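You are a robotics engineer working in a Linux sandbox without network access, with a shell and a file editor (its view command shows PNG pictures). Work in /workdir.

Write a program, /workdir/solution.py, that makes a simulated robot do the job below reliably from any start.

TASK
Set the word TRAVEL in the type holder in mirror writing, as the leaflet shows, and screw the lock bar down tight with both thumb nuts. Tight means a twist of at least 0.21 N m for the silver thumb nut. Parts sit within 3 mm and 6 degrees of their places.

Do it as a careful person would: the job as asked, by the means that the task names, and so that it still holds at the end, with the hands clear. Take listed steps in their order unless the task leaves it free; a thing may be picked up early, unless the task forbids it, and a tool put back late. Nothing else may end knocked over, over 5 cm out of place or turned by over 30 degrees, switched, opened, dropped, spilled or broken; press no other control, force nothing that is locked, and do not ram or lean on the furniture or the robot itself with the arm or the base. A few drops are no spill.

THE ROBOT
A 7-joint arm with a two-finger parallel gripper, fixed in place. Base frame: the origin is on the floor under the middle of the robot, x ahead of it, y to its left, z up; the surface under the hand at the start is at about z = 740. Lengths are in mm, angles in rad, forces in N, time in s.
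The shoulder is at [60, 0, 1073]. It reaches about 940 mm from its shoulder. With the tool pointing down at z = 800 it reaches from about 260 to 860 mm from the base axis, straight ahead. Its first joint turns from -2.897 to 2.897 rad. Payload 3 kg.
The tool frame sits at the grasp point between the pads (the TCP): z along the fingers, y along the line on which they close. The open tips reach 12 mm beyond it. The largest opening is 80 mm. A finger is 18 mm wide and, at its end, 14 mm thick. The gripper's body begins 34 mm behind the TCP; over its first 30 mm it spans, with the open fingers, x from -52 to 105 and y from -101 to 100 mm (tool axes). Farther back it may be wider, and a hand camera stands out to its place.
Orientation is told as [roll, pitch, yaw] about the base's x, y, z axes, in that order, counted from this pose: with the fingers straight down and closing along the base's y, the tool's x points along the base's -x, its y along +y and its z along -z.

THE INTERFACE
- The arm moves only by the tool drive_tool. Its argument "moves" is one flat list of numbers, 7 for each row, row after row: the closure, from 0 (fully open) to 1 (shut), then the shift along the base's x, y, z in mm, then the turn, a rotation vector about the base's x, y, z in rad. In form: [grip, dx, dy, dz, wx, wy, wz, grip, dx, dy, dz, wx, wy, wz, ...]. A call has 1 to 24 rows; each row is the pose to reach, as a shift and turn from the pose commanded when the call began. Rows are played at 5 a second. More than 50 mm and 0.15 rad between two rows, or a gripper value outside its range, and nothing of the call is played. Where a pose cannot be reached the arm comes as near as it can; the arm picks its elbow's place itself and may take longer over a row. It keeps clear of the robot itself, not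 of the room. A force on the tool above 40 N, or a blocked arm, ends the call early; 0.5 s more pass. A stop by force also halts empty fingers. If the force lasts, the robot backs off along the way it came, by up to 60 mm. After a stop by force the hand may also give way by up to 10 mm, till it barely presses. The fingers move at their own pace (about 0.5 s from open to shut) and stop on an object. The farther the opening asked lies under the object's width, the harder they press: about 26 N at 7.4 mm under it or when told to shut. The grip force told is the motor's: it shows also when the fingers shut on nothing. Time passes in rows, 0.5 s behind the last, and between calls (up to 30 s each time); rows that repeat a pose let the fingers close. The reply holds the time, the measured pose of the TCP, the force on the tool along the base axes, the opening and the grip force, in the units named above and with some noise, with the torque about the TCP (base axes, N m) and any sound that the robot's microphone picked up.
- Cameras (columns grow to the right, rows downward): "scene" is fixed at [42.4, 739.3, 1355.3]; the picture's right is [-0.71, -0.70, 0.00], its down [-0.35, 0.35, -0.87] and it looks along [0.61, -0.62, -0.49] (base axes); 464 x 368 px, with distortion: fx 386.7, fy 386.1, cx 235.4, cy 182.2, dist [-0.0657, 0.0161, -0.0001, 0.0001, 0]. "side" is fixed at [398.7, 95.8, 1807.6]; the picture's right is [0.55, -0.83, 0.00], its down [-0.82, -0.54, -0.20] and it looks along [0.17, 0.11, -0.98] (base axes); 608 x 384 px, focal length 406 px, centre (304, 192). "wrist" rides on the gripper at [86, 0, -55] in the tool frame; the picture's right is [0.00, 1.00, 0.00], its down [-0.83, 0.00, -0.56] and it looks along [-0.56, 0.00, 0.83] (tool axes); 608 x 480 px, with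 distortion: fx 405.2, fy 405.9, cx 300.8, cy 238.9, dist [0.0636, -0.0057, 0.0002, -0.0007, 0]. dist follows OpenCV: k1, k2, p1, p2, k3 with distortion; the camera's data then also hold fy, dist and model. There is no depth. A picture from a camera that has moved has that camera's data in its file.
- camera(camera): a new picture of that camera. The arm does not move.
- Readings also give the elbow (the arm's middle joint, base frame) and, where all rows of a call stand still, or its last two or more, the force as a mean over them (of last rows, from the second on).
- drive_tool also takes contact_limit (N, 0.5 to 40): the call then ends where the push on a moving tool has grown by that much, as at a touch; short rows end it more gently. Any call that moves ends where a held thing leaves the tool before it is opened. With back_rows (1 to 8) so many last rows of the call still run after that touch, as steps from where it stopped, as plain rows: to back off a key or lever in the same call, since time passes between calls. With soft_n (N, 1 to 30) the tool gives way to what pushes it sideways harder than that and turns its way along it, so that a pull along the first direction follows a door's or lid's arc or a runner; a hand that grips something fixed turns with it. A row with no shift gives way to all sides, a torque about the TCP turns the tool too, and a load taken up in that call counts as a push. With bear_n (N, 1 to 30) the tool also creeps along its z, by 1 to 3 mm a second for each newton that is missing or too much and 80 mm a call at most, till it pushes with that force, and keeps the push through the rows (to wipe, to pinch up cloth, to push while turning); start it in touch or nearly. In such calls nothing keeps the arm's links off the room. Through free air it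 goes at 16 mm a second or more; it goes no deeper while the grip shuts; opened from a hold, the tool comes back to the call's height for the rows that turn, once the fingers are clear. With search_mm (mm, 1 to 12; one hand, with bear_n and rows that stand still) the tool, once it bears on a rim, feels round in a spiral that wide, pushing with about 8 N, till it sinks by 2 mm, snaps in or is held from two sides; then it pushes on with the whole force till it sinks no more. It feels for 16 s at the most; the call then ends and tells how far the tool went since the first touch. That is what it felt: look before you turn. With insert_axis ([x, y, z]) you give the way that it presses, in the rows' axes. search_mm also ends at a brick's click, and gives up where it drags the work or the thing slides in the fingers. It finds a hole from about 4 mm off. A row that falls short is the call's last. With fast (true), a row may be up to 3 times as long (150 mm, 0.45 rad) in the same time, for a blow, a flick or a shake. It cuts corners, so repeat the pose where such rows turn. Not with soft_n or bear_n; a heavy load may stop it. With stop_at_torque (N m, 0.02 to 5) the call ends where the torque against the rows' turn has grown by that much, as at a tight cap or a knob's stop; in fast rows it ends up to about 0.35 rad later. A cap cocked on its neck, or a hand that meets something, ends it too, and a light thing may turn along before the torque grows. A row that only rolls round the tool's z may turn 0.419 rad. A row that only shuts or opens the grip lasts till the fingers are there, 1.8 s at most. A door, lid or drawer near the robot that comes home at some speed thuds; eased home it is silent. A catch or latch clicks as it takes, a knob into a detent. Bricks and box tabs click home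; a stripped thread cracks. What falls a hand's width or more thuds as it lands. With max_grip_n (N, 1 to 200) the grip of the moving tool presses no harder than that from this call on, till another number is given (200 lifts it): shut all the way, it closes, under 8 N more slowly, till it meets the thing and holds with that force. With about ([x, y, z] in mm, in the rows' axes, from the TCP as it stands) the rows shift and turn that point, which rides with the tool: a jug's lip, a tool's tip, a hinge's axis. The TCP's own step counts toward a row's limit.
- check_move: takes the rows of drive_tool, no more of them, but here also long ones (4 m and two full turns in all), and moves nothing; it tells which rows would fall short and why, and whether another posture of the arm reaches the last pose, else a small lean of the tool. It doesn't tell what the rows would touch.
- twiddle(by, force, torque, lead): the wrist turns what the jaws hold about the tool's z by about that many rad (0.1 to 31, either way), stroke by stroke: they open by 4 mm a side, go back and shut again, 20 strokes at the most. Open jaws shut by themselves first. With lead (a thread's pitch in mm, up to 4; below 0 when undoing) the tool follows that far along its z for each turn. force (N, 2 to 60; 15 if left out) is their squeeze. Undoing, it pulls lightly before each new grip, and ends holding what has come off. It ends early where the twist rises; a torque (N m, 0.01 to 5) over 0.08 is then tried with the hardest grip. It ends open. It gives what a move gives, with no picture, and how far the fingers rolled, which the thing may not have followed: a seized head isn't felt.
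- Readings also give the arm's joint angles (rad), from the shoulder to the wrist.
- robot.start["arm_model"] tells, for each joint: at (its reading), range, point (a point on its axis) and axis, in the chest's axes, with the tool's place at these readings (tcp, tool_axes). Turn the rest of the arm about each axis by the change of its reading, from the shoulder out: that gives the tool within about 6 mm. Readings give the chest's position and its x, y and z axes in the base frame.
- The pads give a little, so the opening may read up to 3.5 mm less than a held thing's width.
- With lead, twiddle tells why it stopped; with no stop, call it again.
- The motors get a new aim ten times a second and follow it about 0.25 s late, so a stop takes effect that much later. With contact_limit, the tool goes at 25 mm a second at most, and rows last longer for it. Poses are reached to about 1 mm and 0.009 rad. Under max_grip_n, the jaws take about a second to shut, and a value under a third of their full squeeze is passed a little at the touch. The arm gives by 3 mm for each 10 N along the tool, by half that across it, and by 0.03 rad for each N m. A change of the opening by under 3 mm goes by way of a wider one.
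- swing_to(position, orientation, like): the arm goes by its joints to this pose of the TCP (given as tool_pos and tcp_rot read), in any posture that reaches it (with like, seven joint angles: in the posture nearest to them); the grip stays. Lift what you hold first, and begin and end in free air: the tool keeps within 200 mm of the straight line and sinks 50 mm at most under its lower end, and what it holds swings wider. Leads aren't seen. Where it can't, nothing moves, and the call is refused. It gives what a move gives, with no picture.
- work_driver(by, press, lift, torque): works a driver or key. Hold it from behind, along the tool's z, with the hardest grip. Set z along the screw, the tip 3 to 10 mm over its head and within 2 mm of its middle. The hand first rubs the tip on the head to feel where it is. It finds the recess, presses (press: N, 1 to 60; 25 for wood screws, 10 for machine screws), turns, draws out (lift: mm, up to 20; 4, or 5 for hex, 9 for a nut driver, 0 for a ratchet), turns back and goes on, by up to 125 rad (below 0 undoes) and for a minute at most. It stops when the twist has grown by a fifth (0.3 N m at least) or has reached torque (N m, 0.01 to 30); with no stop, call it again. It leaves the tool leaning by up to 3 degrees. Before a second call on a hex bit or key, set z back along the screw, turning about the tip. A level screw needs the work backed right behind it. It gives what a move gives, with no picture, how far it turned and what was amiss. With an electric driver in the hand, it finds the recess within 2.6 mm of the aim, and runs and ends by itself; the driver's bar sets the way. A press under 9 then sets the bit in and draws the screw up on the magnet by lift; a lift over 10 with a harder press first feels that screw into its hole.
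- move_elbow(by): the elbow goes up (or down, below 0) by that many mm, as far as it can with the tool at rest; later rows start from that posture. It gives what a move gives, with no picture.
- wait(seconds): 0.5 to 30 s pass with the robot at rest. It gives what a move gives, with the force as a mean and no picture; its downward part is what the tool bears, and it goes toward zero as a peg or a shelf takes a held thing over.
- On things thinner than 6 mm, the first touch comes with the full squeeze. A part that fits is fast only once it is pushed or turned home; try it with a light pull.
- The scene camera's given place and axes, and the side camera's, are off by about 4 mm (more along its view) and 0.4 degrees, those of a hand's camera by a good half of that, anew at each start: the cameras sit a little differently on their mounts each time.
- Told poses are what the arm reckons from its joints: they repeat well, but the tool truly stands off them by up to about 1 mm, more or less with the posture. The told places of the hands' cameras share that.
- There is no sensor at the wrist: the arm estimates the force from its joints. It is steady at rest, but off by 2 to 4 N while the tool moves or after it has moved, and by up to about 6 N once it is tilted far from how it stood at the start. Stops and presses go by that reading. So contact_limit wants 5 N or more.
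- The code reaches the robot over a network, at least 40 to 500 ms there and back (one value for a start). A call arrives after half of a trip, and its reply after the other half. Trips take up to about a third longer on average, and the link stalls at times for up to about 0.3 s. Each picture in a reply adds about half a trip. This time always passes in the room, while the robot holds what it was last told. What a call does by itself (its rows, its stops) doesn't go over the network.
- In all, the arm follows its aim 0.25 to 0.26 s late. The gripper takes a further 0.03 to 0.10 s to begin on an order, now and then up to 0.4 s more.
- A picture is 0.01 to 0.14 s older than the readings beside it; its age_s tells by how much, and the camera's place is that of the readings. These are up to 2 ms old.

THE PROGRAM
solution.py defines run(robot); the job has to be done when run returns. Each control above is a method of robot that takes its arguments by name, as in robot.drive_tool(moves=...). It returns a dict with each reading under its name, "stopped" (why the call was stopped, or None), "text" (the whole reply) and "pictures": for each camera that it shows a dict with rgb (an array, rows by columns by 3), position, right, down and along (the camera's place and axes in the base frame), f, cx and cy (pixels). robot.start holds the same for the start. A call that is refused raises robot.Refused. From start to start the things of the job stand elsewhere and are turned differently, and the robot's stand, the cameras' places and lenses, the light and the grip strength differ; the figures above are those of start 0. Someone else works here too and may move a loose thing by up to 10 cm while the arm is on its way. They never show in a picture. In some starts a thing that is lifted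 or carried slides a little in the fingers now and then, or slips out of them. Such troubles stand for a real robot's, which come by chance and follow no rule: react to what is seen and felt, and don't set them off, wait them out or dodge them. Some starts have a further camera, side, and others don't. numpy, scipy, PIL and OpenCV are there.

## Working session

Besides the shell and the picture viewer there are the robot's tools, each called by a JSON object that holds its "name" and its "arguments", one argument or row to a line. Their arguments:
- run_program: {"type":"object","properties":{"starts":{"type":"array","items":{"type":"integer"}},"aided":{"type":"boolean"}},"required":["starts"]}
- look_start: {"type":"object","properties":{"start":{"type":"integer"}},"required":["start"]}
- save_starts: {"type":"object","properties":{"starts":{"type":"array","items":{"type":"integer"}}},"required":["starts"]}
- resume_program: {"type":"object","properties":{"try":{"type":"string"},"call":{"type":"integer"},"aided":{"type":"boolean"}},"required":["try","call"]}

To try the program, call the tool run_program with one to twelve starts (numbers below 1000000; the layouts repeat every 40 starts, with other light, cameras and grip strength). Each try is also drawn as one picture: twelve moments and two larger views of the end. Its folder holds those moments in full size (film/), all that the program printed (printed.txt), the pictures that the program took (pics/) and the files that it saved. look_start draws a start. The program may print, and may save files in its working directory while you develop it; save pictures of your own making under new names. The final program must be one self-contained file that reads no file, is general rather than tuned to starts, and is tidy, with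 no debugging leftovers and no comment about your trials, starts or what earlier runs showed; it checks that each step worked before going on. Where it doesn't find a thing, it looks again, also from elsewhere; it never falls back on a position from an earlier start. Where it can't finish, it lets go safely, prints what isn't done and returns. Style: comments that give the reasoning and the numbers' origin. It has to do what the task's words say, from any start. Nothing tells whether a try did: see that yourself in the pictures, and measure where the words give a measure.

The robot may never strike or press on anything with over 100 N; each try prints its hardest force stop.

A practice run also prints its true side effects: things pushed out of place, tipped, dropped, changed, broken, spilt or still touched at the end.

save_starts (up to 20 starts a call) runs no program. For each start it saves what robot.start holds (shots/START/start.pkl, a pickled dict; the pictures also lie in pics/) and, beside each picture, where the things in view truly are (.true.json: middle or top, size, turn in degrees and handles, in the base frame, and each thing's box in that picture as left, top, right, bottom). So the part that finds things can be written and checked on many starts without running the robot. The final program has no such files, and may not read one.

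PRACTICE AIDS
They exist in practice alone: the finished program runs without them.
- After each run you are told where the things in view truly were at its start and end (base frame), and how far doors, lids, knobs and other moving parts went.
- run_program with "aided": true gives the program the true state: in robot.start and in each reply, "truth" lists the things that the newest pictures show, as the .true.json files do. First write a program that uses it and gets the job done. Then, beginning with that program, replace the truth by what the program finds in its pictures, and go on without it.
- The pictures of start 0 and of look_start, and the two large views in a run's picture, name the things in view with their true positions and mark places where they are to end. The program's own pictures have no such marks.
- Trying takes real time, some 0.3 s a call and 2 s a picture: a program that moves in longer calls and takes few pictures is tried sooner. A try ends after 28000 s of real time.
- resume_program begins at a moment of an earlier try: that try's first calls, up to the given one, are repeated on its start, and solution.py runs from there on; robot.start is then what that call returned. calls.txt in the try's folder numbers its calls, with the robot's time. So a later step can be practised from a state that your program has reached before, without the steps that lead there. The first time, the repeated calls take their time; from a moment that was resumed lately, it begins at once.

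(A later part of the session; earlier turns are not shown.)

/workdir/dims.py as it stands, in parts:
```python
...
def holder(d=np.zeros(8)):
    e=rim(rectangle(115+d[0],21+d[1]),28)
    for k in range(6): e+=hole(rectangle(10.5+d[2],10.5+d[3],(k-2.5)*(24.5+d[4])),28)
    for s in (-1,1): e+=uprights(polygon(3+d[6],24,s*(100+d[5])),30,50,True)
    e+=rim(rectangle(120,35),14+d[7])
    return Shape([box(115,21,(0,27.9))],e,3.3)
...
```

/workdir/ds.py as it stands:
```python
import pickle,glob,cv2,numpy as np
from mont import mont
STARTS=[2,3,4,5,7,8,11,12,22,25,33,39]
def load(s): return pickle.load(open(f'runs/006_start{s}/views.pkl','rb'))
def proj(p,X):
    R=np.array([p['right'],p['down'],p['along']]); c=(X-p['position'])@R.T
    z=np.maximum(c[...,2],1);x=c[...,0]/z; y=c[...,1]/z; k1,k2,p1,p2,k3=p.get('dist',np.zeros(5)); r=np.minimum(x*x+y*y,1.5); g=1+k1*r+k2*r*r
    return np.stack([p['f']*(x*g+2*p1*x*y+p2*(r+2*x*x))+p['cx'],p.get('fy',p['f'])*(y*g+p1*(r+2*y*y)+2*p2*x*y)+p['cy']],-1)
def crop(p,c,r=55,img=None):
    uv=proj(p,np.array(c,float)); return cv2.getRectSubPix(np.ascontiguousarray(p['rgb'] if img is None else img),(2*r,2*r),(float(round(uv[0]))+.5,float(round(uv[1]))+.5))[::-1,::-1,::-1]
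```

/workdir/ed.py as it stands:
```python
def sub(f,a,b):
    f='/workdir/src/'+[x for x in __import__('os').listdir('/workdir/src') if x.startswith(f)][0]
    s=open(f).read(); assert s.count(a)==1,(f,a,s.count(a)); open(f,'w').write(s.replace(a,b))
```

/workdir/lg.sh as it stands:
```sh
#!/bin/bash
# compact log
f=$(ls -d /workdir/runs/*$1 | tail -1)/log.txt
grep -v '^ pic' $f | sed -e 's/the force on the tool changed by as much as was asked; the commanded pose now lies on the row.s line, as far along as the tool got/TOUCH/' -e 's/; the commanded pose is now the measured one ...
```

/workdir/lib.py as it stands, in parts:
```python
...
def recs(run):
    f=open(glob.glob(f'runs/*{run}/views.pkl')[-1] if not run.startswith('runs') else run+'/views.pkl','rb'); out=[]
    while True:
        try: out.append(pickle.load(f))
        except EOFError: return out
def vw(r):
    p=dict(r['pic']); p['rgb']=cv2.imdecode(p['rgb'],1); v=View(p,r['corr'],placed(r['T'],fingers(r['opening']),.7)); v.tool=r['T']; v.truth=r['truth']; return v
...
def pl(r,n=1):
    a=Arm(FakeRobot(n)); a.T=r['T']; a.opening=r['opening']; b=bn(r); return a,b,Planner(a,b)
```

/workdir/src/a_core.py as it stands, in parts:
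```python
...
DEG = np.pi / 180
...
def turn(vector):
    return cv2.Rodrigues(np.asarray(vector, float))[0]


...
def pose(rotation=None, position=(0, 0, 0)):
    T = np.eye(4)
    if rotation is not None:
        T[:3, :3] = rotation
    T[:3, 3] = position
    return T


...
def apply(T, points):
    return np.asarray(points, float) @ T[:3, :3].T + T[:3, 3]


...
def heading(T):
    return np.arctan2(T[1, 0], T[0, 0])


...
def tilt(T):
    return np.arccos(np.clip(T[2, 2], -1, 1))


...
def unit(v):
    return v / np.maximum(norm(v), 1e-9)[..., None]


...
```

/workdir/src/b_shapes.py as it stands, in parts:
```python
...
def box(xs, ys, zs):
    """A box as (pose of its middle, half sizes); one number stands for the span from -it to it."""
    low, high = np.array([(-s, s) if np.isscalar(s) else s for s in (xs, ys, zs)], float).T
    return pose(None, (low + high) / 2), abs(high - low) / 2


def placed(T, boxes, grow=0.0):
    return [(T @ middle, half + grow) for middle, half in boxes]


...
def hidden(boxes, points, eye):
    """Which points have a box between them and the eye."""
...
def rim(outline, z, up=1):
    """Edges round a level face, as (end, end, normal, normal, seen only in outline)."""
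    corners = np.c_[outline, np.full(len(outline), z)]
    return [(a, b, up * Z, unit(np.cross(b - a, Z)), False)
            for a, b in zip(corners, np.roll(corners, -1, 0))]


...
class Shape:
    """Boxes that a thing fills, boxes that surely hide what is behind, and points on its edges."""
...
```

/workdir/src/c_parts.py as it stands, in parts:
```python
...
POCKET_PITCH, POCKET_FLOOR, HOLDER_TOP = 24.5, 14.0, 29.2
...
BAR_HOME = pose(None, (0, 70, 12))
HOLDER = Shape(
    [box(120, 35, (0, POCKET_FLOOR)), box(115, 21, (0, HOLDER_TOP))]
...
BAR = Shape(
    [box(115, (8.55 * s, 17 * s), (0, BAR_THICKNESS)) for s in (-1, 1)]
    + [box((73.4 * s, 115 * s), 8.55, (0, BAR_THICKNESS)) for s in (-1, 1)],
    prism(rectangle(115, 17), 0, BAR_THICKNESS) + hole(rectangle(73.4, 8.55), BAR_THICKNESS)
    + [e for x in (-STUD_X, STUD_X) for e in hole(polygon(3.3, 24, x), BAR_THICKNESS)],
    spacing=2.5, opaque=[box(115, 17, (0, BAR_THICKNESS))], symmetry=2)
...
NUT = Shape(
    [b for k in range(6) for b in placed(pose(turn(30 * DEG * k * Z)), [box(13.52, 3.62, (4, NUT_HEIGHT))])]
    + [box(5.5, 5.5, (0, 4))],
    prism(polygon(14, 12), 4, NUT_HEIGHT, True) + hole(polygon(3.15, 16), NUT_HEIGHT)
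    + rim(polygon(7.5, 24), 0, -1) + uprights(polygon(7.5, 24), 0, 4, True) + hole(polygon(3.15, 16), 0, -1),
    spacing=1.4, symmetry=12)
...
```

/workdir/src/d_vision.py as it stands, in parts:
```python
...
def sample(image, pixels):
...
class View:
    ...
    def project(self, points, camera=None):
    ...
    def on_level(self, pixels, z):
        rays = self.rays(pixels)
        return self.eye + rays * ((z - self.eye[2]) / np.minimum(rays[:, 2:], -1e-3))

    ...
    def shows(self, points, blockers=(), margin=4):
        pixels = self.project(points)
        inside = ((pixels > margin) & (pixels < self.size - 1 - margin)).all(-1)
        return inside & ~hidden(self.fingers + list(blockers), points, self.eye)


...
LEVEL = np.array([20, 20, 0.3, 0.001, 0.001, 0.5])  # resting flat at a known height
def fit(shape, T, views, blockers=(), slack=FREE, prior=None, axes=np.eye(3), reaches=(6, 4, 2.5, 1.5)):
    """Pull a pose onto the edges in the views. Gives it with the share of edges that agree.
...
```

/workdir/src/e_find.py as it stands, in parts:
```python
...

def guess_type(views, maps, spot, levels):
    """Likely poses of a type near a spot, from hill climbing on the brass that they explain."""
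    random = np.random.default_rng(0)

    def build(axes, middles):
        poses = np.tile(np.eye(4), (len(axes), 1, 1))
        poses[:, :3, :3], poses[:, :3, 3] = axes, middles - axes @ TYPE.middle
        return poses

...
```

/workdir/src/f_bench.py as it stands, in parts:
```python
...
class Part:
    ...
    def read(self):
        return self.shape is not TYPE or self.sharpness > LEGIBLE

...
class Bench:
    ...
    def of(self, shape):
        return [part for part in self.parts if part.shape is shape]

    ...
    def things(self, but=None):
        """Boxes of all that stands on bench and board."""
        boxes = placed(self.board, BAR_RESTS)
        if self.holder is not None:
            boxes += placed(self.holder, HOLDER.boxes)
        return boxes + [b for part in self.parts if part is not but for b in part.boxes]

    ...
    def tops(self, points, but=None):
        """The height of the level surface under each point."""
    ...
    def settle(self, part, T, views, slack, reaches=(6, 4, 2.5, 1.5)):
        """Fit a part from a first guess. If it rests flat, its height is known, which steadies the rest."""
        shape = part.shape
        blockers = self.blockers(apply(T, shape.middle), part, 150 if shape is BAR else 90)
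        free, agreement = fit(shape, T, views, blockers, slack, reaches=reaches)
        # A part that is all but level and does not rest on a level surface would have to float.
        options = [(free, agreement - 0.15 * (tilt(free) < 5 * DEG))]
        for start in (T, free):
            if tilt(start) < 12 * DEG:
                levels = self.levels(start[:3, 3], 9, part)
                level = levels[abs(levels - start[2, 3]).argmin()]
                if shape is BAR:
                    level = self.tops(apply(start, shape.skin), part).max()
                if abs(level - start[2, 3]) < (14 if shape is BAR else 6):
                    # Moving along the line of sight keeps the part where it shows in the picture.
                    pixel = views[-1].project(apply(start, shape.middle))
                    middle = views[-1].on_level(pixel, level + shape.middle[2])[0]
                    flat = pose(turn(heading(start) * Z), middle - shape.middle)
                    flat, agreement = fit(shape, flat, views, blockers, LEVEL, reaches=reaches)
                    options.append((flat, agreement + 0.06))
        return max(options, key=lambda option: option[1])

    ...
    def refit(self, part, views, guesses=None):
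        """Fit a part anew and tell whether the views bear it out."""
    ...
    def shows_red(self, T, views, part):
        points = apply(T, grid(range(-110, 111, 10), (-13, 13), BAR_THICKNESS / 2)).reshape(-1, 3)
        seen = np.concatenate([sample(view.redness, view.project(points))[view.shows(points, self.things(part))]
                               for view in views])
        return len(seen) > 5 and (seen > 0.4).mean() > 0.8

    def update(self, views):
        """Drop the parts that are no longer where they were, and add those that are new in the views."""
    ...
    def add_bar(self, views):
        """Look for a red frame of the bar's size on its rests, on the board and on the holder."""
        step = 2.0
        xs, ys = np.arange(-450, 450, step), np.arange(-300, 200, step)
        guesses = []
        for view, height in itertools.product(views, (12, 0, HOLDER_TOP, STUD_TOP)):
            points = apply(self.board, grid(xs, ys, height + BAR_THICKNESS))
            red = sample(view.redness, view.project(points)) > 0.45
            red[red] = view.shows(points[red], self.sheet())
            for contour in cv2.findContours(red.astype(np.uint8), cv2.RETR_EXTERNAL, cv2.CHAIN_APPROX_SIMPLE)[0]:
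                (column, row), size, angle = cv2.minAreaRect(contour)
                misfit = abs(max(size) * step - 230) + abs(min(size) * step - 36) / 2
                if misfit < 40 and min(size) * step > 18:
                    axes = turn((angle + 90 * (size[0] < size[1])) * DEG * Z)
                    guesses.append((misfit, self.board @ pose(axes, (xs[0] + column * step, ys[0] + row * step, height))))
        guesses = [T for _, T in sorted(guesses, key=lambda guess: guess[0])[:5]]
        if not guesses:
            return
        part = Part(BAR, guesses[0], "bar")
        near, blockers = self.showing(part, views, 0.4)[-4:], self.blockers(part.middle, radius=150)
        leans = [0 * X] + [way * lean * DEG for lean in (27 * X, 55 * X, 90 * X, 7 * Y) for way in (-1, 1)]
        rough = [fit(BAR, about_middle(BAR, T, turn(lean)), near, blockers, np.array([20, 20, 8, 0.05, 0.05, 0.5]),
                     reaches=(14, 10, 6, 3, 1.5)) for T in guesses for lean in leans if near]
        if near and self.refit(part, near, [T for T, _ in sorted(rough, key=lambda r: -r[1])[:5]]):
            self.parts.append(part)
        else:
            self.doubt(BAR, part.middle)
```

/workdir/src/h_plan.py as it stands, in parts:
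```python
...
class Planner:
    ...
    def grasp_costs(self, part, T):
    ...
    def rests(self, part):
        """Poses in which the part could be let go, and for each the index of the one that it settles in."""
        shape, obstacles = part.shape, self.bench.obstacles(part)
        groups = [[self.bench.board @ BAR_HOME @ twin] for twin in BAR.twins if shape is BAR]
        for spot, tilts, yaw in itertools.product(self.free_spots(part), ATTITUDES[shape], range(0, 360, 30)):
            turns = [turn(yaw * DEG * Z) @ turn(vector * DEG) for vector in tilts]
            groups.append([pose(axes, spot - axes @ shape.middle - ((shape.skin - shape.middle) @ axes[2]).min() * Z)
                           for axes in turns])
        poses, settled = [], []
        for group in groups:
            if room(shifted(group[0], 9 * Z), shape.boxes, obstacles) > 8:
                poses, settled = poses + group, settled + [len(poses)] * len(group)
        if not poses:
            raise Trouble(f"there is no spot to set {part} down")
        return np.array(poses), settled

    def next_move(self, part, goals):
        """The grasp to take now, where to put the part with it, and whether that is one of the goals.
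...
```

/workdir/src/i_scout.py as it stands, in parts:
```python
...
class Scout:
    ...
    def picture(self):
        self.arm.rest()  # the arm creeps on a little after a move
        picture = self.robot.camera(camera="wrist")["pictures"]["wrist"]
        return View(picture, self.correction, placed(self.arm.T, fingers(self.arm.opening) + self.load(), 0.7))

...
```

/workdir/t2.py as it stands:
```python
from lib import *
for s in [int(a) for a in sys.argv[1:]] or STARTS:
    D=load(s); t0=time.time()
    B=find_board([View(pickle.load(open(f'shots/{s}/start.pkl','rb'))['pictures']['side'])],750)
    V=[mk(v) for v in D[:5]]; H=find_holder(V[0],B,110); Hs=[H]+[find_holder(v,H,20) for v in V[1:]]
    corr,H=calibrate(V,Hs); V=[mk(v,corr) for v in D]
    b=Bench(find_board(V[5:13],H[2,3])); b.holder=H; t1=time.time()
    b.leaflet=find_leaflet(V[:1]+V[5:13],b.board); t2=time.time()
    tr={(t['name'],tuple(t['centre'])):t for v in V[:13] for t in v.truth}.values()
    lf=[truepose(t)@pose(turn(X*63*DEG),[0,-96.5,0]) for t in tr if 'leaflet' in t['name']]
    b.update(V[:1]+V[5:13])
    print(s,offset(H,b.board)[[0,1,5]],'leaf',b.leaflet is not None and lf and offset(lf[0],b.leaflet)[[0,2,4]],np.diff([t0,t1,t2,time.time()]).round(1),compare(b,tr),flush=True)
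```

View /workdir/v/a.png

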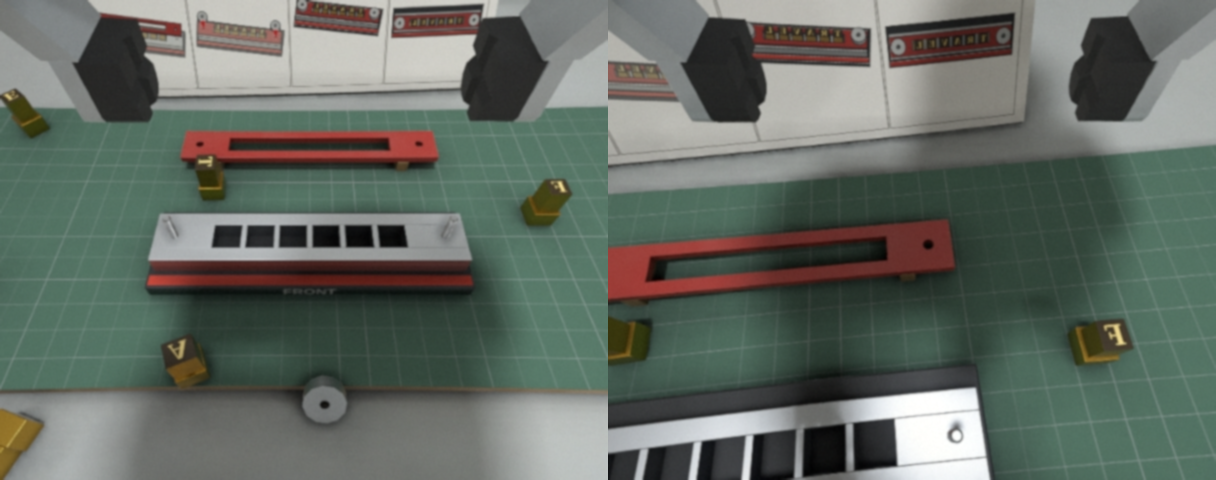

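```bash
cd /workdir && cat > q.py <<'EOF'
from ed import sub
sub('f_','''        seen = np.concatenate([sample(view.redness, view.project(points))[view.shows(points, self.things(part))]
                               for view in views])
        return len(seen) > 5 and (seen > 0.4).mean() > 0.8
''','''        seen = []
        for view in views:
            # The holder's stripe is red too, so what shows in front of it tells nothing.
            striped = hidden(placed(self.holder, STRIPE), 2 * points - view.eye, view.eye)
            seen += list(sample(view.redness, view.project(points))[view.shows(points, self.things(part)) & ~striped])
        return len(seen) > 5 and np.mean(np.array(seen) > 0.4) > 0.8
''')
sub('f_','''        if near and self.refit(part, near, [T for T, _ in sorted(rough, key=lambda r: -r[1])[:5]]):
''','''        guesses = [T for T, _ in sorted(rough, key=lambda r: -r[1]) if self.shows_red(T, near, part)][:5]
        if guesses and self.refit(part, near, guesses):
''')
sub('c_','''HOLDER = Shape(''','''STRIPE = [box(120, (-35, -21), (POCKET_FLOOR, HOLDER_TOP))]  # the holder's red stripe and the face that mirrors it
HOLDER = Shape(''')
EOF
python3 q.py; timeout 500 python3 t2.py 4 39 3 2>&1 | cut -c1-450
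```

```text
4 [ 1.21 39.34 -0.  ] leaf [1.6  1.42 0.01] [11.   1.2 17.4] ['V(91)->None e0.9 t-0 y0', 'L(96)->None e2.0 t1 y0', 'nut(0)->nut e0.9 t0 y-11', 'doubt1 [666. 117. 793.]']
39 [ 1.97 38.79 -0.  ] leaf [-1.   -0.56  0.01] [10.5  1.2 17.8] ['E(0)->E e2.4 t0 y2', 'T(0)->T e2.5 t0 y1', 'A(0)->A e2.5 t0 y-1', 'MISSING L(95)', 'R(93)->None e2.2 t0 y0', 'bar(0)->bar e2.3 t0 y0', 'nut(0)->nut e2.2 t0 y14', 'nut(0)->nut e2.4 t0 y13', 'doubt0 [ 477. -128.  754.]', 'doubt1 [828.  49. 754.]']
3 [ 0.59 39.35  0.  ] leaf [0.1  0.86 0.  ] [10.4  1.2 15. ] ['MISSING R(93)', 'doubt0 [479. -95. 754.]']
```

```bash
cd /workdir && ./build.sh dev state x1
```

```text
2081 solution.py
```

{"name": "resume_program", "arguments": {
  "try": "020_start4",
  "call": 728,
  "aided": true
}}

```text
start 4: the program ran to its end; ended at 1866 s after 242 calls; force stops 0; side effects: none; picture: runs/025_start4/film.png
truly, at the start (base frame, mm): brass letter v type middle [531.0, 205.0, 750.0], turned -20.0 degrees; brass letter e type middle [812.0, 288.0, 769.0], turned 138.0 degrees; brass letter t type middle [733.0, 105.0, 769.0], turned -177.0 degrees; brass letter a type middle [576.0, 99.0, 769.0], turned 112.0 degrees; brass letter l type middle [652.0, -361.0, 750.0], turned 89.0 degrees; brass letter r type middle [605.0, -309.0, 769.0], turned 61.0 degrees; lock bar middle [775.0, 20.0, 765.0], turned -90.0 degrees; silver thumb nut middle [558.0, 11.0, 752.0], turned 144.0 degrees; silver thumb nut middle [652.0, -283.0, 757.0], turned 9.0 degrees; type holder middle [665.0, 20.0, 776.0], turned -90.0 degrees; green project board middle [705.0, 20.0, 751.0], turned -90.0 degrees; brass letter f type middle [705.0, -170.0, 769.0], turned -90.0 degrees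; brass letter k type middle [635.0, 270.0, 769.0], turned -90.0 degrees
truly, at the end (base frame, mm): brass letter v type middle [665.0, 32.0, 783.0], turned -90.0 degrees; brass letter e type middle [666.0, 56.0, 783.0], turned -90.0 degrees; brass letter t type middle [665.0, -41.0, 783.0], turned -90.0 degrees; brass letter a type middle [665.0, 8.0, 783.0], turned -90.0 degrees; brass letter l type middle [665.0, 80.0, 783.0], turned -90.0 degrees; brass letter r type middle [665.0, -18.0, 783.0], turned -91.0 degrees; lock bar middle [665.0, 19.0, 783.0], turned 90.0 degrees; silver thumb nut middle [579.0, -272.0, 763.0], turned 151.0 degrees; silver thumb nut middle [664.0, -81.0, 793.0], turned -144.0 degrees; brass letter f type middle [706.0, -170.0, 769.0], turned -90.0 degrees; type holder middle [665.0, 19.0, 776.0], turned -90.0 degrees; green project board middle [706.0, 20.0, 751.0], turned -90.0 degrees
Stopped, since there is no way to grip the nut. Not done: 2 of the thumb nuts.
```

```bash
cd /workdir && ./lg.sh 025_start4 260 | head -70
```

```text
==== bring nut
inspect
 update [0, 1] 0.1s ['nut@[516.6 12.8 747.4] t180 y-13 s0.0'] [] doubts []
plan 6.8s nut@[516.6 12.8 747.4] t180 y-13 s0.0 k 1755 REST [ 591. -226. 767.] t106 at [ 0. 3. -2.5] lean 45->29 cost 5.5 [387.229 0.235 1.252]
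 update [2] 0.1s ['nut@[516.9 12.9 747.5] t180 y-12 s0.0'] [] doubts []
hold [ 1.239 0.867 -0.057 -0.001 -0. 0. ] 0.69 opening 26.7
 update [3] 0.0s [] [] doubts []
inspect
 update [4, 5] 0.8s ['+nut@[ 595.7 -225.9 762.9] t90 y-35 s0.0'] ['-nut@[ 594. -220. 765.4] t106 y150 s0.0'] doubts []
plan NONE nut@[ 595.7 -225.9 762.9] t90 y-35 s0.0
push [ 608.921 -204.574 765. ] [ 587.877 -238.591 765. ]
 #38 drive_tool {'contact_limit': 9} | stopped in row 6: TOUCH | time: 1371.9 ; tool_pos: [600.3, -218.4, 766.5] ; ft_force: [0.8, -0.7, -1.9] ; torque: [0.06, 0.08, 0.16] ; gripper_width: 0.0 ; grasp_force: 33.5
inspect
 update [6, 7] 0.8s ['+nut@[ 589.3 -238.6 762.6] t90 y150 s0.0'] [] doubts []
plan NONE nut@[ 589.3 -238.6 762.6] t90 y150 s0.0
push [ 599.87 -221.44 765. ] [ 578.888 -255.495 765. ]
inspect
 update [8, 9] 4.4s ['+nut@[ 570.7 -270.5 762.8] t90 y149 s0.0'] [] doubts []
plan 6.6s nut@[ 570.7 -270.5 762.8] t90 y149 s0.0 k 1135 REST [ 594. -240. 765.] t180 at [-2.598 1.5 -2.5 ] lean 53->38 cost 24.5 [508.252 0.521 1. ]
 update [10] 0.1s ['F@[ 704.3 -170.7 769.3] t0 y-89 s1.8', 'nut@[ 570.4 -270.5 763. ] t90 y149 s0.0'] [] doubts []
hold [ 0.392 0.875 0.382 0.001 -0. -0.001] 0.67 opening 26.3
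 update [11] 0.0s [] [] doubts []
inspect
 update [12, 13] 0.2s ['nut@[ 594.4 -240.4 756.8] t179 y86 s0.0'] [] doubts []
plan 6.4s nut@[ 594.4 -240.4 756.8] t179 y86 s0.0 k 759 REST [ 597. -234. 767.] t106 at [ 0. 3. -2.5] lean 21->52 cost 7.4 [582.415 1.004 -3.445]
 update [14] 0.6s [] ['-nut@[ 594.4 -240.4 756.8] t179 y86 s0.0'] doubts [('N', 595, -240, 765)]
inspect
 update [15, 16] 1.2s ['+nut@[ 594.2 -240.2 757.3] t179 y25 s0.0'] [] doubts []
plan 6.8s nut@[ 594.2 -240.2 757.3] t179 y25 s0.0 k 1755 REST [ 591. -246. 767.] t106 at [ 0. 3. -2.5] lean 44->29 cost 4.7 [640.151 1.407 0.619]
 update [17] 0.1s ['nut@[ 594.2 -240.3 757.6] t179 y25 s0.0'] [] doubts []
hold [ 2.828 -0.21 1.134 0. 0. -0. ] 0.53 opening 25.1
 update [18] 0.0s [] [] doubts []
inspect
 update [19, 20] 0.7s ['+nut@[ 592.9 -244.2 763.2] t91 y-36 s0.0'] ['-nut@[ 594. -240. 765.4] t106 y150 s0.0'] doubts []
plan NONE nut@[ 592.9 -244.2 763.2] t91 y-36 s0.0
push [ 605.298 -222.327 765. ] [ 585.548 -257.111 765. ]
 #129 drive_tool {'contact_limit': 9} | stopped in row 4: TOUCH | time: 1596.4 ; tool_pos: [601.2, -229.1, 765.5] ; ft_force: [0.9, -0.7, -1.9] ; torque: [0.1, 0.16, 0.06] ; gripper_width: 0.0 ; grasp_force: 33.0
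inspect
 update [21, 22] 1.8s ['+nut@[ 589.8 -250. 762.9] t90 y152 s0.0'] [] doubts []
plan NONE nut@[ 589.8 -250. 762.9] t90 y152 s0.0
push [ 602.131 -228.148 765. ] [ 582.498 -262.998 765. ]
 #144 drive_tool {'contact_limit': 9} | stopped in row 5: TOUCH | time: 1633.2 ; tool_pos: [594.2, -241.6, 765.1] ; ft_force: [2.1, 0.1, -3.5] ; torque: [-0.05, 0.19, 0.16] ; gripper_width: 0.0 ; grasp_force: 32.8
inspect
 update [23, 24] 2.8s ['+nut@[ 584. -261.6 762.8] t90 y-33 s0.0'] [] doubts []
plan NONE nut@[ 584. -261.6 762.8] t90 y-33 s0.0
push [ 596.188 -239.71 765. ] [ 576.714 -274.649 765. ]
 #159 drive_tool {'contact_limit': 9} | stopped in row 5: TOUCH | time: 1673.2 ; tool_pos: [589.5, -251.9, 764.9] ; ft_force: [0.5, -0.5, -2.3] ; torque: [0.01, 0.12, 0.17] ; gripper_width: 0.0 ; grasp_force: 33.2
inspect
 update [25, 26] 2.2s ['+nut@[ 578.2 -272.4 763.5] t88 y149 s0.0'] [] doubts []
plan NONE nut@[ 578.2 -272.4 763.5] t88 y149 s0.0
mishap: there is no way to grip the nut
 update [27, 28] 0.1s ['nut@[ 578. -272.6 763.3] t90 y151 s0.0'] [] doubts []
inspect
 update [29, 30] 0.1s ['nut@[ 578.2 -272.9 762.8] t90 y152 s0.0'] [] doubts []
plan NONE nut@[ 578.2 -272.9 762.8] t90 y152 s0.0
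mishap: there is no way to grip the nut
 update [31, 32] 0.3s ['nut@[ 578.1 -272.6 763.4] t90 y151 s0.0'] [] doubts []
inspect
 update [33, 34] 0.1s ['nut@[ 578.1 -272.7 762.8] t90 y152 s0.0'] [] doubts []
plan NONE nut@[ 578.1 -272.7 762.8] t90 y152 s0.0
mishap: there is no way to grip the nut
 update [35, 36] 0.3s ['nut@[ 578.1 -272.5 763.4] t90 y152 s0.0'] [] doubts []
inspect
 update [37, 38] 0.1s ['nut@[ 578.3 -272.8 763.1] t91 y153 s0.0'] [] doubts []
plan NONE nut@[ 578.3 -272.8 763.1] t91 y153 s0.0
mishap: there is no way to grip the nut
 update [39, 40] 0.4s ['nut@[ 577.9 -272.2 763.3] t89 y150 s0.0'] [] doubts []
inspect
 update [41, 42] 0.1s ['nut@[ 578.2 -272.7 763. ] t91 y153 s0.0'] [] doubts []
plan NONE nut@[ 578.2 -272.7 763. ] t91 y153 s0.0
```

```bash
cd /workdir && cat > q2.py <<'EOF'
from lib import *
R=recs('025_start4')
for i in (6,8,10,21,27):
    a,b,P=pl(R[i])
    ns=[p for p in b.of(NUT) if p.place is None]
    if not ns: 
        b.update([vw(R[i-2]),vw(R[i-1])]); ns=[p for p in b.of(NUT) if p.place is None]
    n=ns[0]
    print(i,n.middle,'x elev',np.arcsin(n.T[2,0])/DEG,'y elev',np.arcsin(n.T[2,1])/DEG, n.T[:3,2])
    z=unit(n.T[:3,2]*(1,1,0)); x=np.cross(Z,z); m=apply(n.T,9*Z); m[2]=b.board[2,3]+13.52
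    n.T=pose(np.c_[x,Z,z],m-9*z)
    r=P.next_move(n,[b.holder@pose(None,(-100,0,42))@t for t in NUT.twins])
    print(r and (r[0],tilt(r[1])/DEG,r[2],P.grasp_costs(n,n.T)[r[0]]))
EOF
python3 q2.py
```

```text
6 [ 595.72 -225.92  762.85] x elev -82.86655962244801 y elev -7.121736297268407 [ 0.53  0.85 -0.01]
(np.int64(1798), np.float64(32.99999999999999), np.False_, np.float64(1.0002383743300345))
8 [ 589.33 -238.55  762.55] x elev -70.16066808343386 y elev 19.834589594654503 [ 0.52  0.85 -0.01]
(np.int64(1798), np.float64(32.99999999999999), np.False_, np.float64(1.0002383743300345))
10 [ 570.68 -270.53  762.83] x elev -72.35213562991227 y elev 17.646194180458778 [ 0.52  0.85 -0.  ]
(np.int64(1798), np.float64(32.99999999999999), np.False_, np.float64(1.0002383743300345))
21 [ 592.86 -244.23  763.2 ] x elev -83.53222868024207 y elev -6.4225613931224 [ 0.49  0.87 -0.01]
(np.int64(1798), np.float64(32.99999999999999), np.False_, np.float64(1.0002383743300345))
27 [ 578.17 -272.44  763.51] x elev -68.78519034943832 y elev 21.155590288863987 [0.46 0.89 0.03]
(np.int64(1798), np.float64(32.99999999999999), np.False_, np.float64(1.0002383743300345))
```

```bash
cd /workdir && cat > q.py <<'EOF'
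from ed import sub
s=open('src/f_bench.py').read()
a=s.index('        # A part that is all but level and does not rest'); b=s.index('        return max(options, key=lambda option: option[1])')
sub('f_',s[a:b],'''        # A part that is all but level and does not rest on a level surface would have to float.
        options = [(free, agreement - 0.15 * (resting_axes(shape, free, 5 * DEG) is not None))]
        for start in (T, free):
            axes, middle = resting_axes(shape, start, 12 * DEG), apply(start, shape.middle)
            if axes is None:
                continue
            levels = [self.tops(apply(start, shape.skin), part).max()] if shape is BAR else self.levels(middle, 9, part)
            heights = levels + rest_height(shape, axes)
            height = heights[abs(heights - middle[2]).argmin()]
            if abs(height - middle[2]) < (14 if shape is BAR else 6):
                # Moving along the line of sight keeps the part where it shows in the picture.
                middle = views[-1].on_level(views[-1].project(middle), height)[0]
                flat, agreement = fit(shape, pose(axes, middle - axes @ shape.middle), views, blockers, LEVEL,
                                      reaches=reaches)
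                options.append((flat, agreement + 0.06))
''')
sub('e_','''def guess_type(views''','''def resting_axes(shape, T, within):
    """T's axes set right to rest flat, if that takes less than an angle. A nut also rests on its head and its rim."""
    if tilt(T) < within:
        return turn(heading(T) * Z)
    if shape is NUT and tilt(T) > np.pi - within:
        return turn(heading(T) * Z) @ turn(np.pi * X)
    if shape is NUT and abs(tilt(T) - np.pi / 2) < within:
        z = unit(T[:3, 2] * (1, 1, 0))
        return np.c_[np.cross(Z, z), Z, z]
    return None


def rest_height(shape, axes):
    """How high a shape's middle is over the surface that it touches."""
    return -((shape.skin - shape.middle) @ axes[2]).min()


def guess_type(views''')
sub('h_','''            groups.append([pose(axes, spot - axes @ shape.middle - ((shape.skin - shape.middle) @ axes[2]).min() * Z)
                           for axes in turns])''','''            groups.append([pose(axes, spot - axes @ shape.middle + rest_height(shape, axes) * Z) for axes in turns])''')
EOF
python3 q.py; ./build.sh dev state x1; timeout 500 python3 t2.py 4 5 2>&1 | cut -c1-450
```

```text
2097 solution.py
4 [ 1.21 39.34 -0.  ] leaf [1.6  1.42 0.01] [11.3  1.3 17.9] ['V(91)->None e0.9 t-0 y0', 'L(96)->None e2.0 t1 y0', 'nut(0)->nut e0.9 t0 y-11', 'doubt1 [666. 117. 793.]']
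5 [-0.34 38.63 -0.  ] leaf [ 0.   -0.28 -0.  ] [10.6  1.2 16.3] ['V(57)->None e1.2 t3 y0', 'E(0)->E e1.5 t0 y4', 'R(93)->None e1.4 t-0 y0', 'nut(0)->nut e0.8 t0 y-13', 'F(0)->E e0.7 t0 y-1']
```

{"name": "resume_program", "arguments": {
  "try": "020_start4",
  "call": 728,
  "aided": true
}}

```text
start 4: the program ran to its end; ended at 1432 s after 80 calls; force stops 0; side effects: none; picture: runs/026_start4/film.png
truly, at the start (base frame, mm): brass letter v type middle [531.0, 205.0, 750.0], turned -20.0 degrees; brass letter e type middle [812.0, 288.0, 769.0], turned 138.0 degrees; brass letter t type middle [733.0, 105.0, 769.0], turned -177.0 degrees; brass letter a type middle [576.0, 99.0, 769.0], turned 112.0 degrees; brass letter l type middle [652.0, -361.0, 750.0], turned 89.0 degrees; brass letter r type middle [605.0, -309.0, 769.0], turned 61.0 degrees; lock bar middle [775.0, 20.0, 765.0], turned -90.0 degrees; silver thumb nut middle [558.0, 11.0, 752.0], turned 144.0 degrees; silver thumb nut middle [652.0, -283.0, 757.0], turned 9.0 degrees; type holder middle [665.0, 20.0, 776.0], turned -90.0 degrees; green project board middle [705.0, 20.0, 751.0], turned -90.0 degrees; brass letter f type middle [705.0, -170.0, 769.0], turned -90.0 degrees; brass letter k type middle [635.0, 270.0, 769.0], turned -90.0 degrees
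truly, at the end (base frame, mm): brass letter v type middle [665.0, 32.0, 783.0], turned -90.0 degrees; brass letter e type middle [665.0, 56.0, 783.0], turned -90.0 degrees; brass letter t type middle [665.0, -41.0, 783.0], turned -90.0 degrees; brass letter a type middle [665.0, 8.0, 783.0], turned -90.0 degrees; brass letter l type middle [665.0, 80.0, 783.0], turned -90.0 degrees; brass letter r type middle [665.0, -17.0, 783.0], turned -91.0 degrees; lock bar middle [665.0, 19.0, 783.0], turned 90.0 degrees; silver thumb nut middle [665.0, 119.0, 799.0], turned -143.0 degrees; silver thumb nut middle [664.0, -81.0, 793.0], turned -144.0 degrees; type holder middle [665.0, 19.0, 776.0], turned -90.0 degrees; green project board middle [706.0, 20.0, 751.0], turned -90.0 degrees; brass letter k type middle [636.0, 270.0, 769.0], turned -90.0 degrees; brass letter f type middle [706.0, -170.0, 769.0], turned -90.0 degrees; journal title leaflet middle [975.0, 43.0, 873.0], turned -88.0 degrees
TRAVEL is set, and both thumb nuts hold the lock bar down tight.
```

```bash
cd /workdir && ./lg.sh 026_start4 220 | head -50
```

```text
==== bring nut
inspect
 update [0, 1] 0.2s ['nut@[516.5 12.8 747.5] t180 y-13 s0.0'] [] doubts []
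plan 6.9s nut@[516.5 12.8 747.5] t180 y-13 s0.0 k 1755 REST [ 591. -226. 767.] t106 at [ 0. 3. -2.5] lean 45->29 cost 4.2 [388.212 0.244 1.259]
 update [2] 0.1s ['nut@[516.9 13. 747.7] t180 y-14 s0.0'] [] doubts []
 #18 drive_tool {} | stopped in row 8: the held thing left the tool | time: 1321.3 ; tool_pos: [574.7, -181.1, 834.8] ; ft_force: [0.1, -2.4, -3.2] ; torque: [0.36, 0.1, 0.32] ; gripper_width: 0.0 ; grasp_force: 24.6
TROUBLE in travel the hand did not get there (stopped in row 8: the held thing left the tool)
mishap: the hand did not get there (stopped in row 8: the held thing left the tool)
 update [3, 4] 1.6s ['+nut@[549.5 -88. 747.5] t0 y-105 s0.0'] [] doubts []
plan 7.1s nut@[549.5 -88. 747.5] t0 y-105 s0.0 k 1826 REST [ 594. -220. 751.] t0 at [-0. -6. 17.] lean 0->0 cost 1.1 [417.773 0.271 -3.05 ]
 update [5] 0.1s ['nut@[549.8 -87.8 747.5] t0 y-106 s0.0'] [] doubts []
hold [ 0.065 -0.131 -0.105 -0. -0. 0. ] 0.72 opening 27.0
 update [6] 0.0s [] [] doubts []
inspect
 update [7, 8] 0.3s ['nut@[ 594.3 -219.8 757.1] t0 y1 s0.0'] [] doubts []
plan 0.4s nut@[ 594.3 -219.8 757.1] t0 y1 s0.0 k 1056 final at [ 0. 0. 14.5] lean 0->0 cost 1.5 [500.284 0.446 -3.022]
 update [9] 0.1s ['nut@[ 594.7 -220.2 757.7] t0 y0 s0.0'] [] doubts []
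hold [ 0.232 0.119 -0.109 -0.001 -0.001 0. ] 0.81 opening 25.9
holder [-0.866 0.106 -0.021 -0. 0.001 0.001] 0.78
 off [ 0.016 0.053 -0.059 -0.003 -0.004 -0.003]
 #72 drive_tool {'contact_limit': 5} | stopped in row 11: TOUCH | time: 1427.7 ; tool_pos: [665.4, 119.2, 806.6] ; ft_force: [0.2, -1.4, -1.0] ; torque: [0.15, 0.2, 0.29] ; gripper_width: 25.2 ; grasp_force: 42.9
 down [-0.058 0.325 0.341 0.004 -0.004 -0.002]
holder [ 0.204 -0.051 -0.032 0. 0. 0.001] 0.8
 in_place the nut [ 0.343 -0.112 0.25 0.002 0.002 0.374] 0.89 
END cpu 21.785421456
```

```bash
cd /workdir && grep -n '^ pic [345] ' runs/025_start4/log.txt; head -3 runs/025_start4/calls.txt | cut -c1-150; grep -n camera runs/025_start4/calls.txt | awk -F: '$1>725' | head -8 | cut -c1-120; cat mkstate.py
```

```text
9: pic 3 #20
13: pic 4 #28
14: pic 5 #33
1 1.8 s drive_tool
2 2.9 s drive_tool
3 4.0 s wait
731:731 1281.1 s camera
732:732 1281.4 s camera
736:736 1286.0 s camera
739:739 1290.8 s camera
742:742 1304.7 s camera
752:752 1323.7 s camera
760:760 1339.2 s camera
765:765 1352.9 s camera
# mkstate.py RUN PIC -> src/t_state.py : Job starts with that run's bench model (for resume tests)
from lib import *
import base64
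r=recs(sys.argv[1])[int(sys.argv[2])]
open('src/t_state.py','w').write('''

import base64
_S = pickle.loads(base64.b64decode(%r))
def _fb(self):
    s = _S['bench']; b = self.bench = Bench(s['board']); b.holder = s['holder']; b.leaflet = s['leaflet']
    SH = [TYPE, NUT, BAR]; b.doubts = [(SH[k], d) for k, d in s['doubts']]
    for k, d in s['parts']:
        p = Part(SH[k], d['T']); vars(p).update(d); b.parts.append(p)
    self.correction = _S['corr']; self.planner = Planner(self.arm, b)
    self.survey = lambda **k: self.__dict__.pop('survey')
Scout.find_bench = _fb
''' % base64.b64encode(pickle.dumps(dict(bench=r['bench'],corr=r['corr']))))
```

```bash
cd /workdir && python3 mkstate.py 025_start4 4 && ./build.sh dev state x1
```

```text
2097 solution.py
```

{"name": "resume_program", "arguments": {
  "try": "025_start4",
  "call": 760,
  "aided": true
}}

```text
start 4: the program ran to its end; ended at 1452 s after 59 calls; force stops 0; side effects: none; picture: runs/027_start4/film.png
truly, at the start (base frame, mm): brass letter v type middle [531.0, 205.0, 750.0], turned -20.0 degrees; brass letter e type middle [812.0, 288.0, 769.0], turned 138.0 degrees; brass letter t type middle [733.0, 105.0, 769.0], turned -177.0 degrees; brass letter a type middle [576.0, 99.0, 769.0], turned 112.0 degrees; brass letter l type middle [652.0, -361.0, 750.0], turned 89.0 degrees; brass letter r type middle [605.0, -309.0, 769.0], turned 61.0 degrees; lock bar middle [775.0, 20.0, 765.0], turned -90.0 degrees; silver thumb nut middle [558.0, 11.0, 752.0], turned 144.0 degrees; silver thumb nut middle [652.0, -283.0, 757.0], turned 9.0 degrees; type holder middle [665.0, 20.0, 776.0], turned -90.0 degrees; green project board middle [705.0, 20.0, 751.0], turned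 -90.0 degrees; brass letter f type middle [705.0, -170.0, 769.0], turned -90.0 degrees; brass letter k type middle [635.0, 270.0, 769.0], turned -90.0 degrees
truly, at the end (base frame, mm): brass letter v type middle [665.0, 32.0, 783.0], turned -90.0 degrees; brass letter e type middle [665.0, 56.0, 783.0], turned -90.0 degrees; brass letter t type middle [665.0, -41.0, 783.0], turned -90.0 degrees; brass letter a type middle [665.0, 8.0, 783.0], turned -90.0 degrees; brass letter l type middle [665.0, 80.0, 783.0], turned -90.0 degrees; brass letter r type middle [665.0, -17.0, 783.0], turned -91.0 degrees; lock bar middle [665.0, 19.0, 783.0], turned 90.0 degrees; silver thumb nut middle [665.0, 119.0, 799.0], turned -54.0 degrees; silver thumb nut middle [664.0, -81.0, 793.0], turned -144.0 degrees; type holder middle [665.0, 19.0, 776.0], turned -90.0 degrees; green project board middle [706.0, 20.0, 751.0], turned -90.0 degrees; brass letter k type middle [636.0, 270.0, 769.0], turned -90.0 degrees; brass letter f type middle [706.0, -170.0, 769.0], turned -90.0 degrees; journal title leaflet middle [975.0, 43.0, 873.0], turned -88.0 degrees
TRAVEL is set, and both thumb nuts hold the lock bar down tight.
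```

```bash
cd /workdir && ./lg.sh 027_start4 220 | head -40
```

```text
==== bring nut
inspect
 update [0, 1] 1.0s ['+nut@[ 596.2 -225.5 763.6] t90 y148 s0.0'] ['-nut@[ 594. -220. 765.4] t106 y150 s0.0'] doubts []
plan 6.9s nut@[ 596.2 -225.5 763.6] t90 y148 s0.0 k 1798 REST [528. 320. 745.] t33 at [ 0. 6. 17.] lean 38->20 cost 1.1 [545.736 0.779 -1.137]
 update [2] 0.2s ['nut@[ 595.7 -225.8 764. ] t90 y149 s0.0'] [] doubts []
hold [-0.361 0.418 -0.159 0. -0.001 0. ] 0.72 opening 25.1
 update [3] 0.0s [] [] doubts []
inspect
 update [4, 5] 1.4s ['+nut@[528. 320. 747.5] t0 y-98 s0.0'] ['-nut@[524. 320. 750.4] t33 y-90 s0.0'] doubts []
plan 0.4s nut@[528. 320. 747.5] t0 y-98 s0.0 k 672 final at [ 0. 0. 14.5] lean 0->0 cost 1.0 [491.648 0.409 0.733]
 update [6] 0.1s ['nut@[527.7 320. 747.6] t0 y-98 s0.0'] [] doubts []
hold [ 0.368 0.681 0.128 -0. -0.001 0. ] 0.82 opening 25.9
holder [-0.475 -0.025 0.496 0. 0.001 -0. ] 0.79
 off [-0.208 0.147 -0.406 -0.005 0.002 -0.001]
 #51 drive_tool {'contact_limit': 5} | stopped in row 11: TOUCH | time: 1447.4 ; tool_pos: [665.3, 119.1, 808.8] ; ft_force: [-0.1, 0.4, -2.0] ; torque: [-0.1, 0.02, 0.18] ; gripper_width: 25.2 ; grasp_force: 42.9
 down [ 0.198 0.252 -1.109 -0. -0.003 -0.001]
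holder [-0.286 -0.197 -0.438 0. -0. 0.002] 0.79
 in_place the nut [ 0.331 -0.066 0.044 0.002 0.002 0.366] 0.92 
END cpu 14.054031198
```

```bash
cd /workdir && ./build.sh dev
```

```text
2079 solution.py
```

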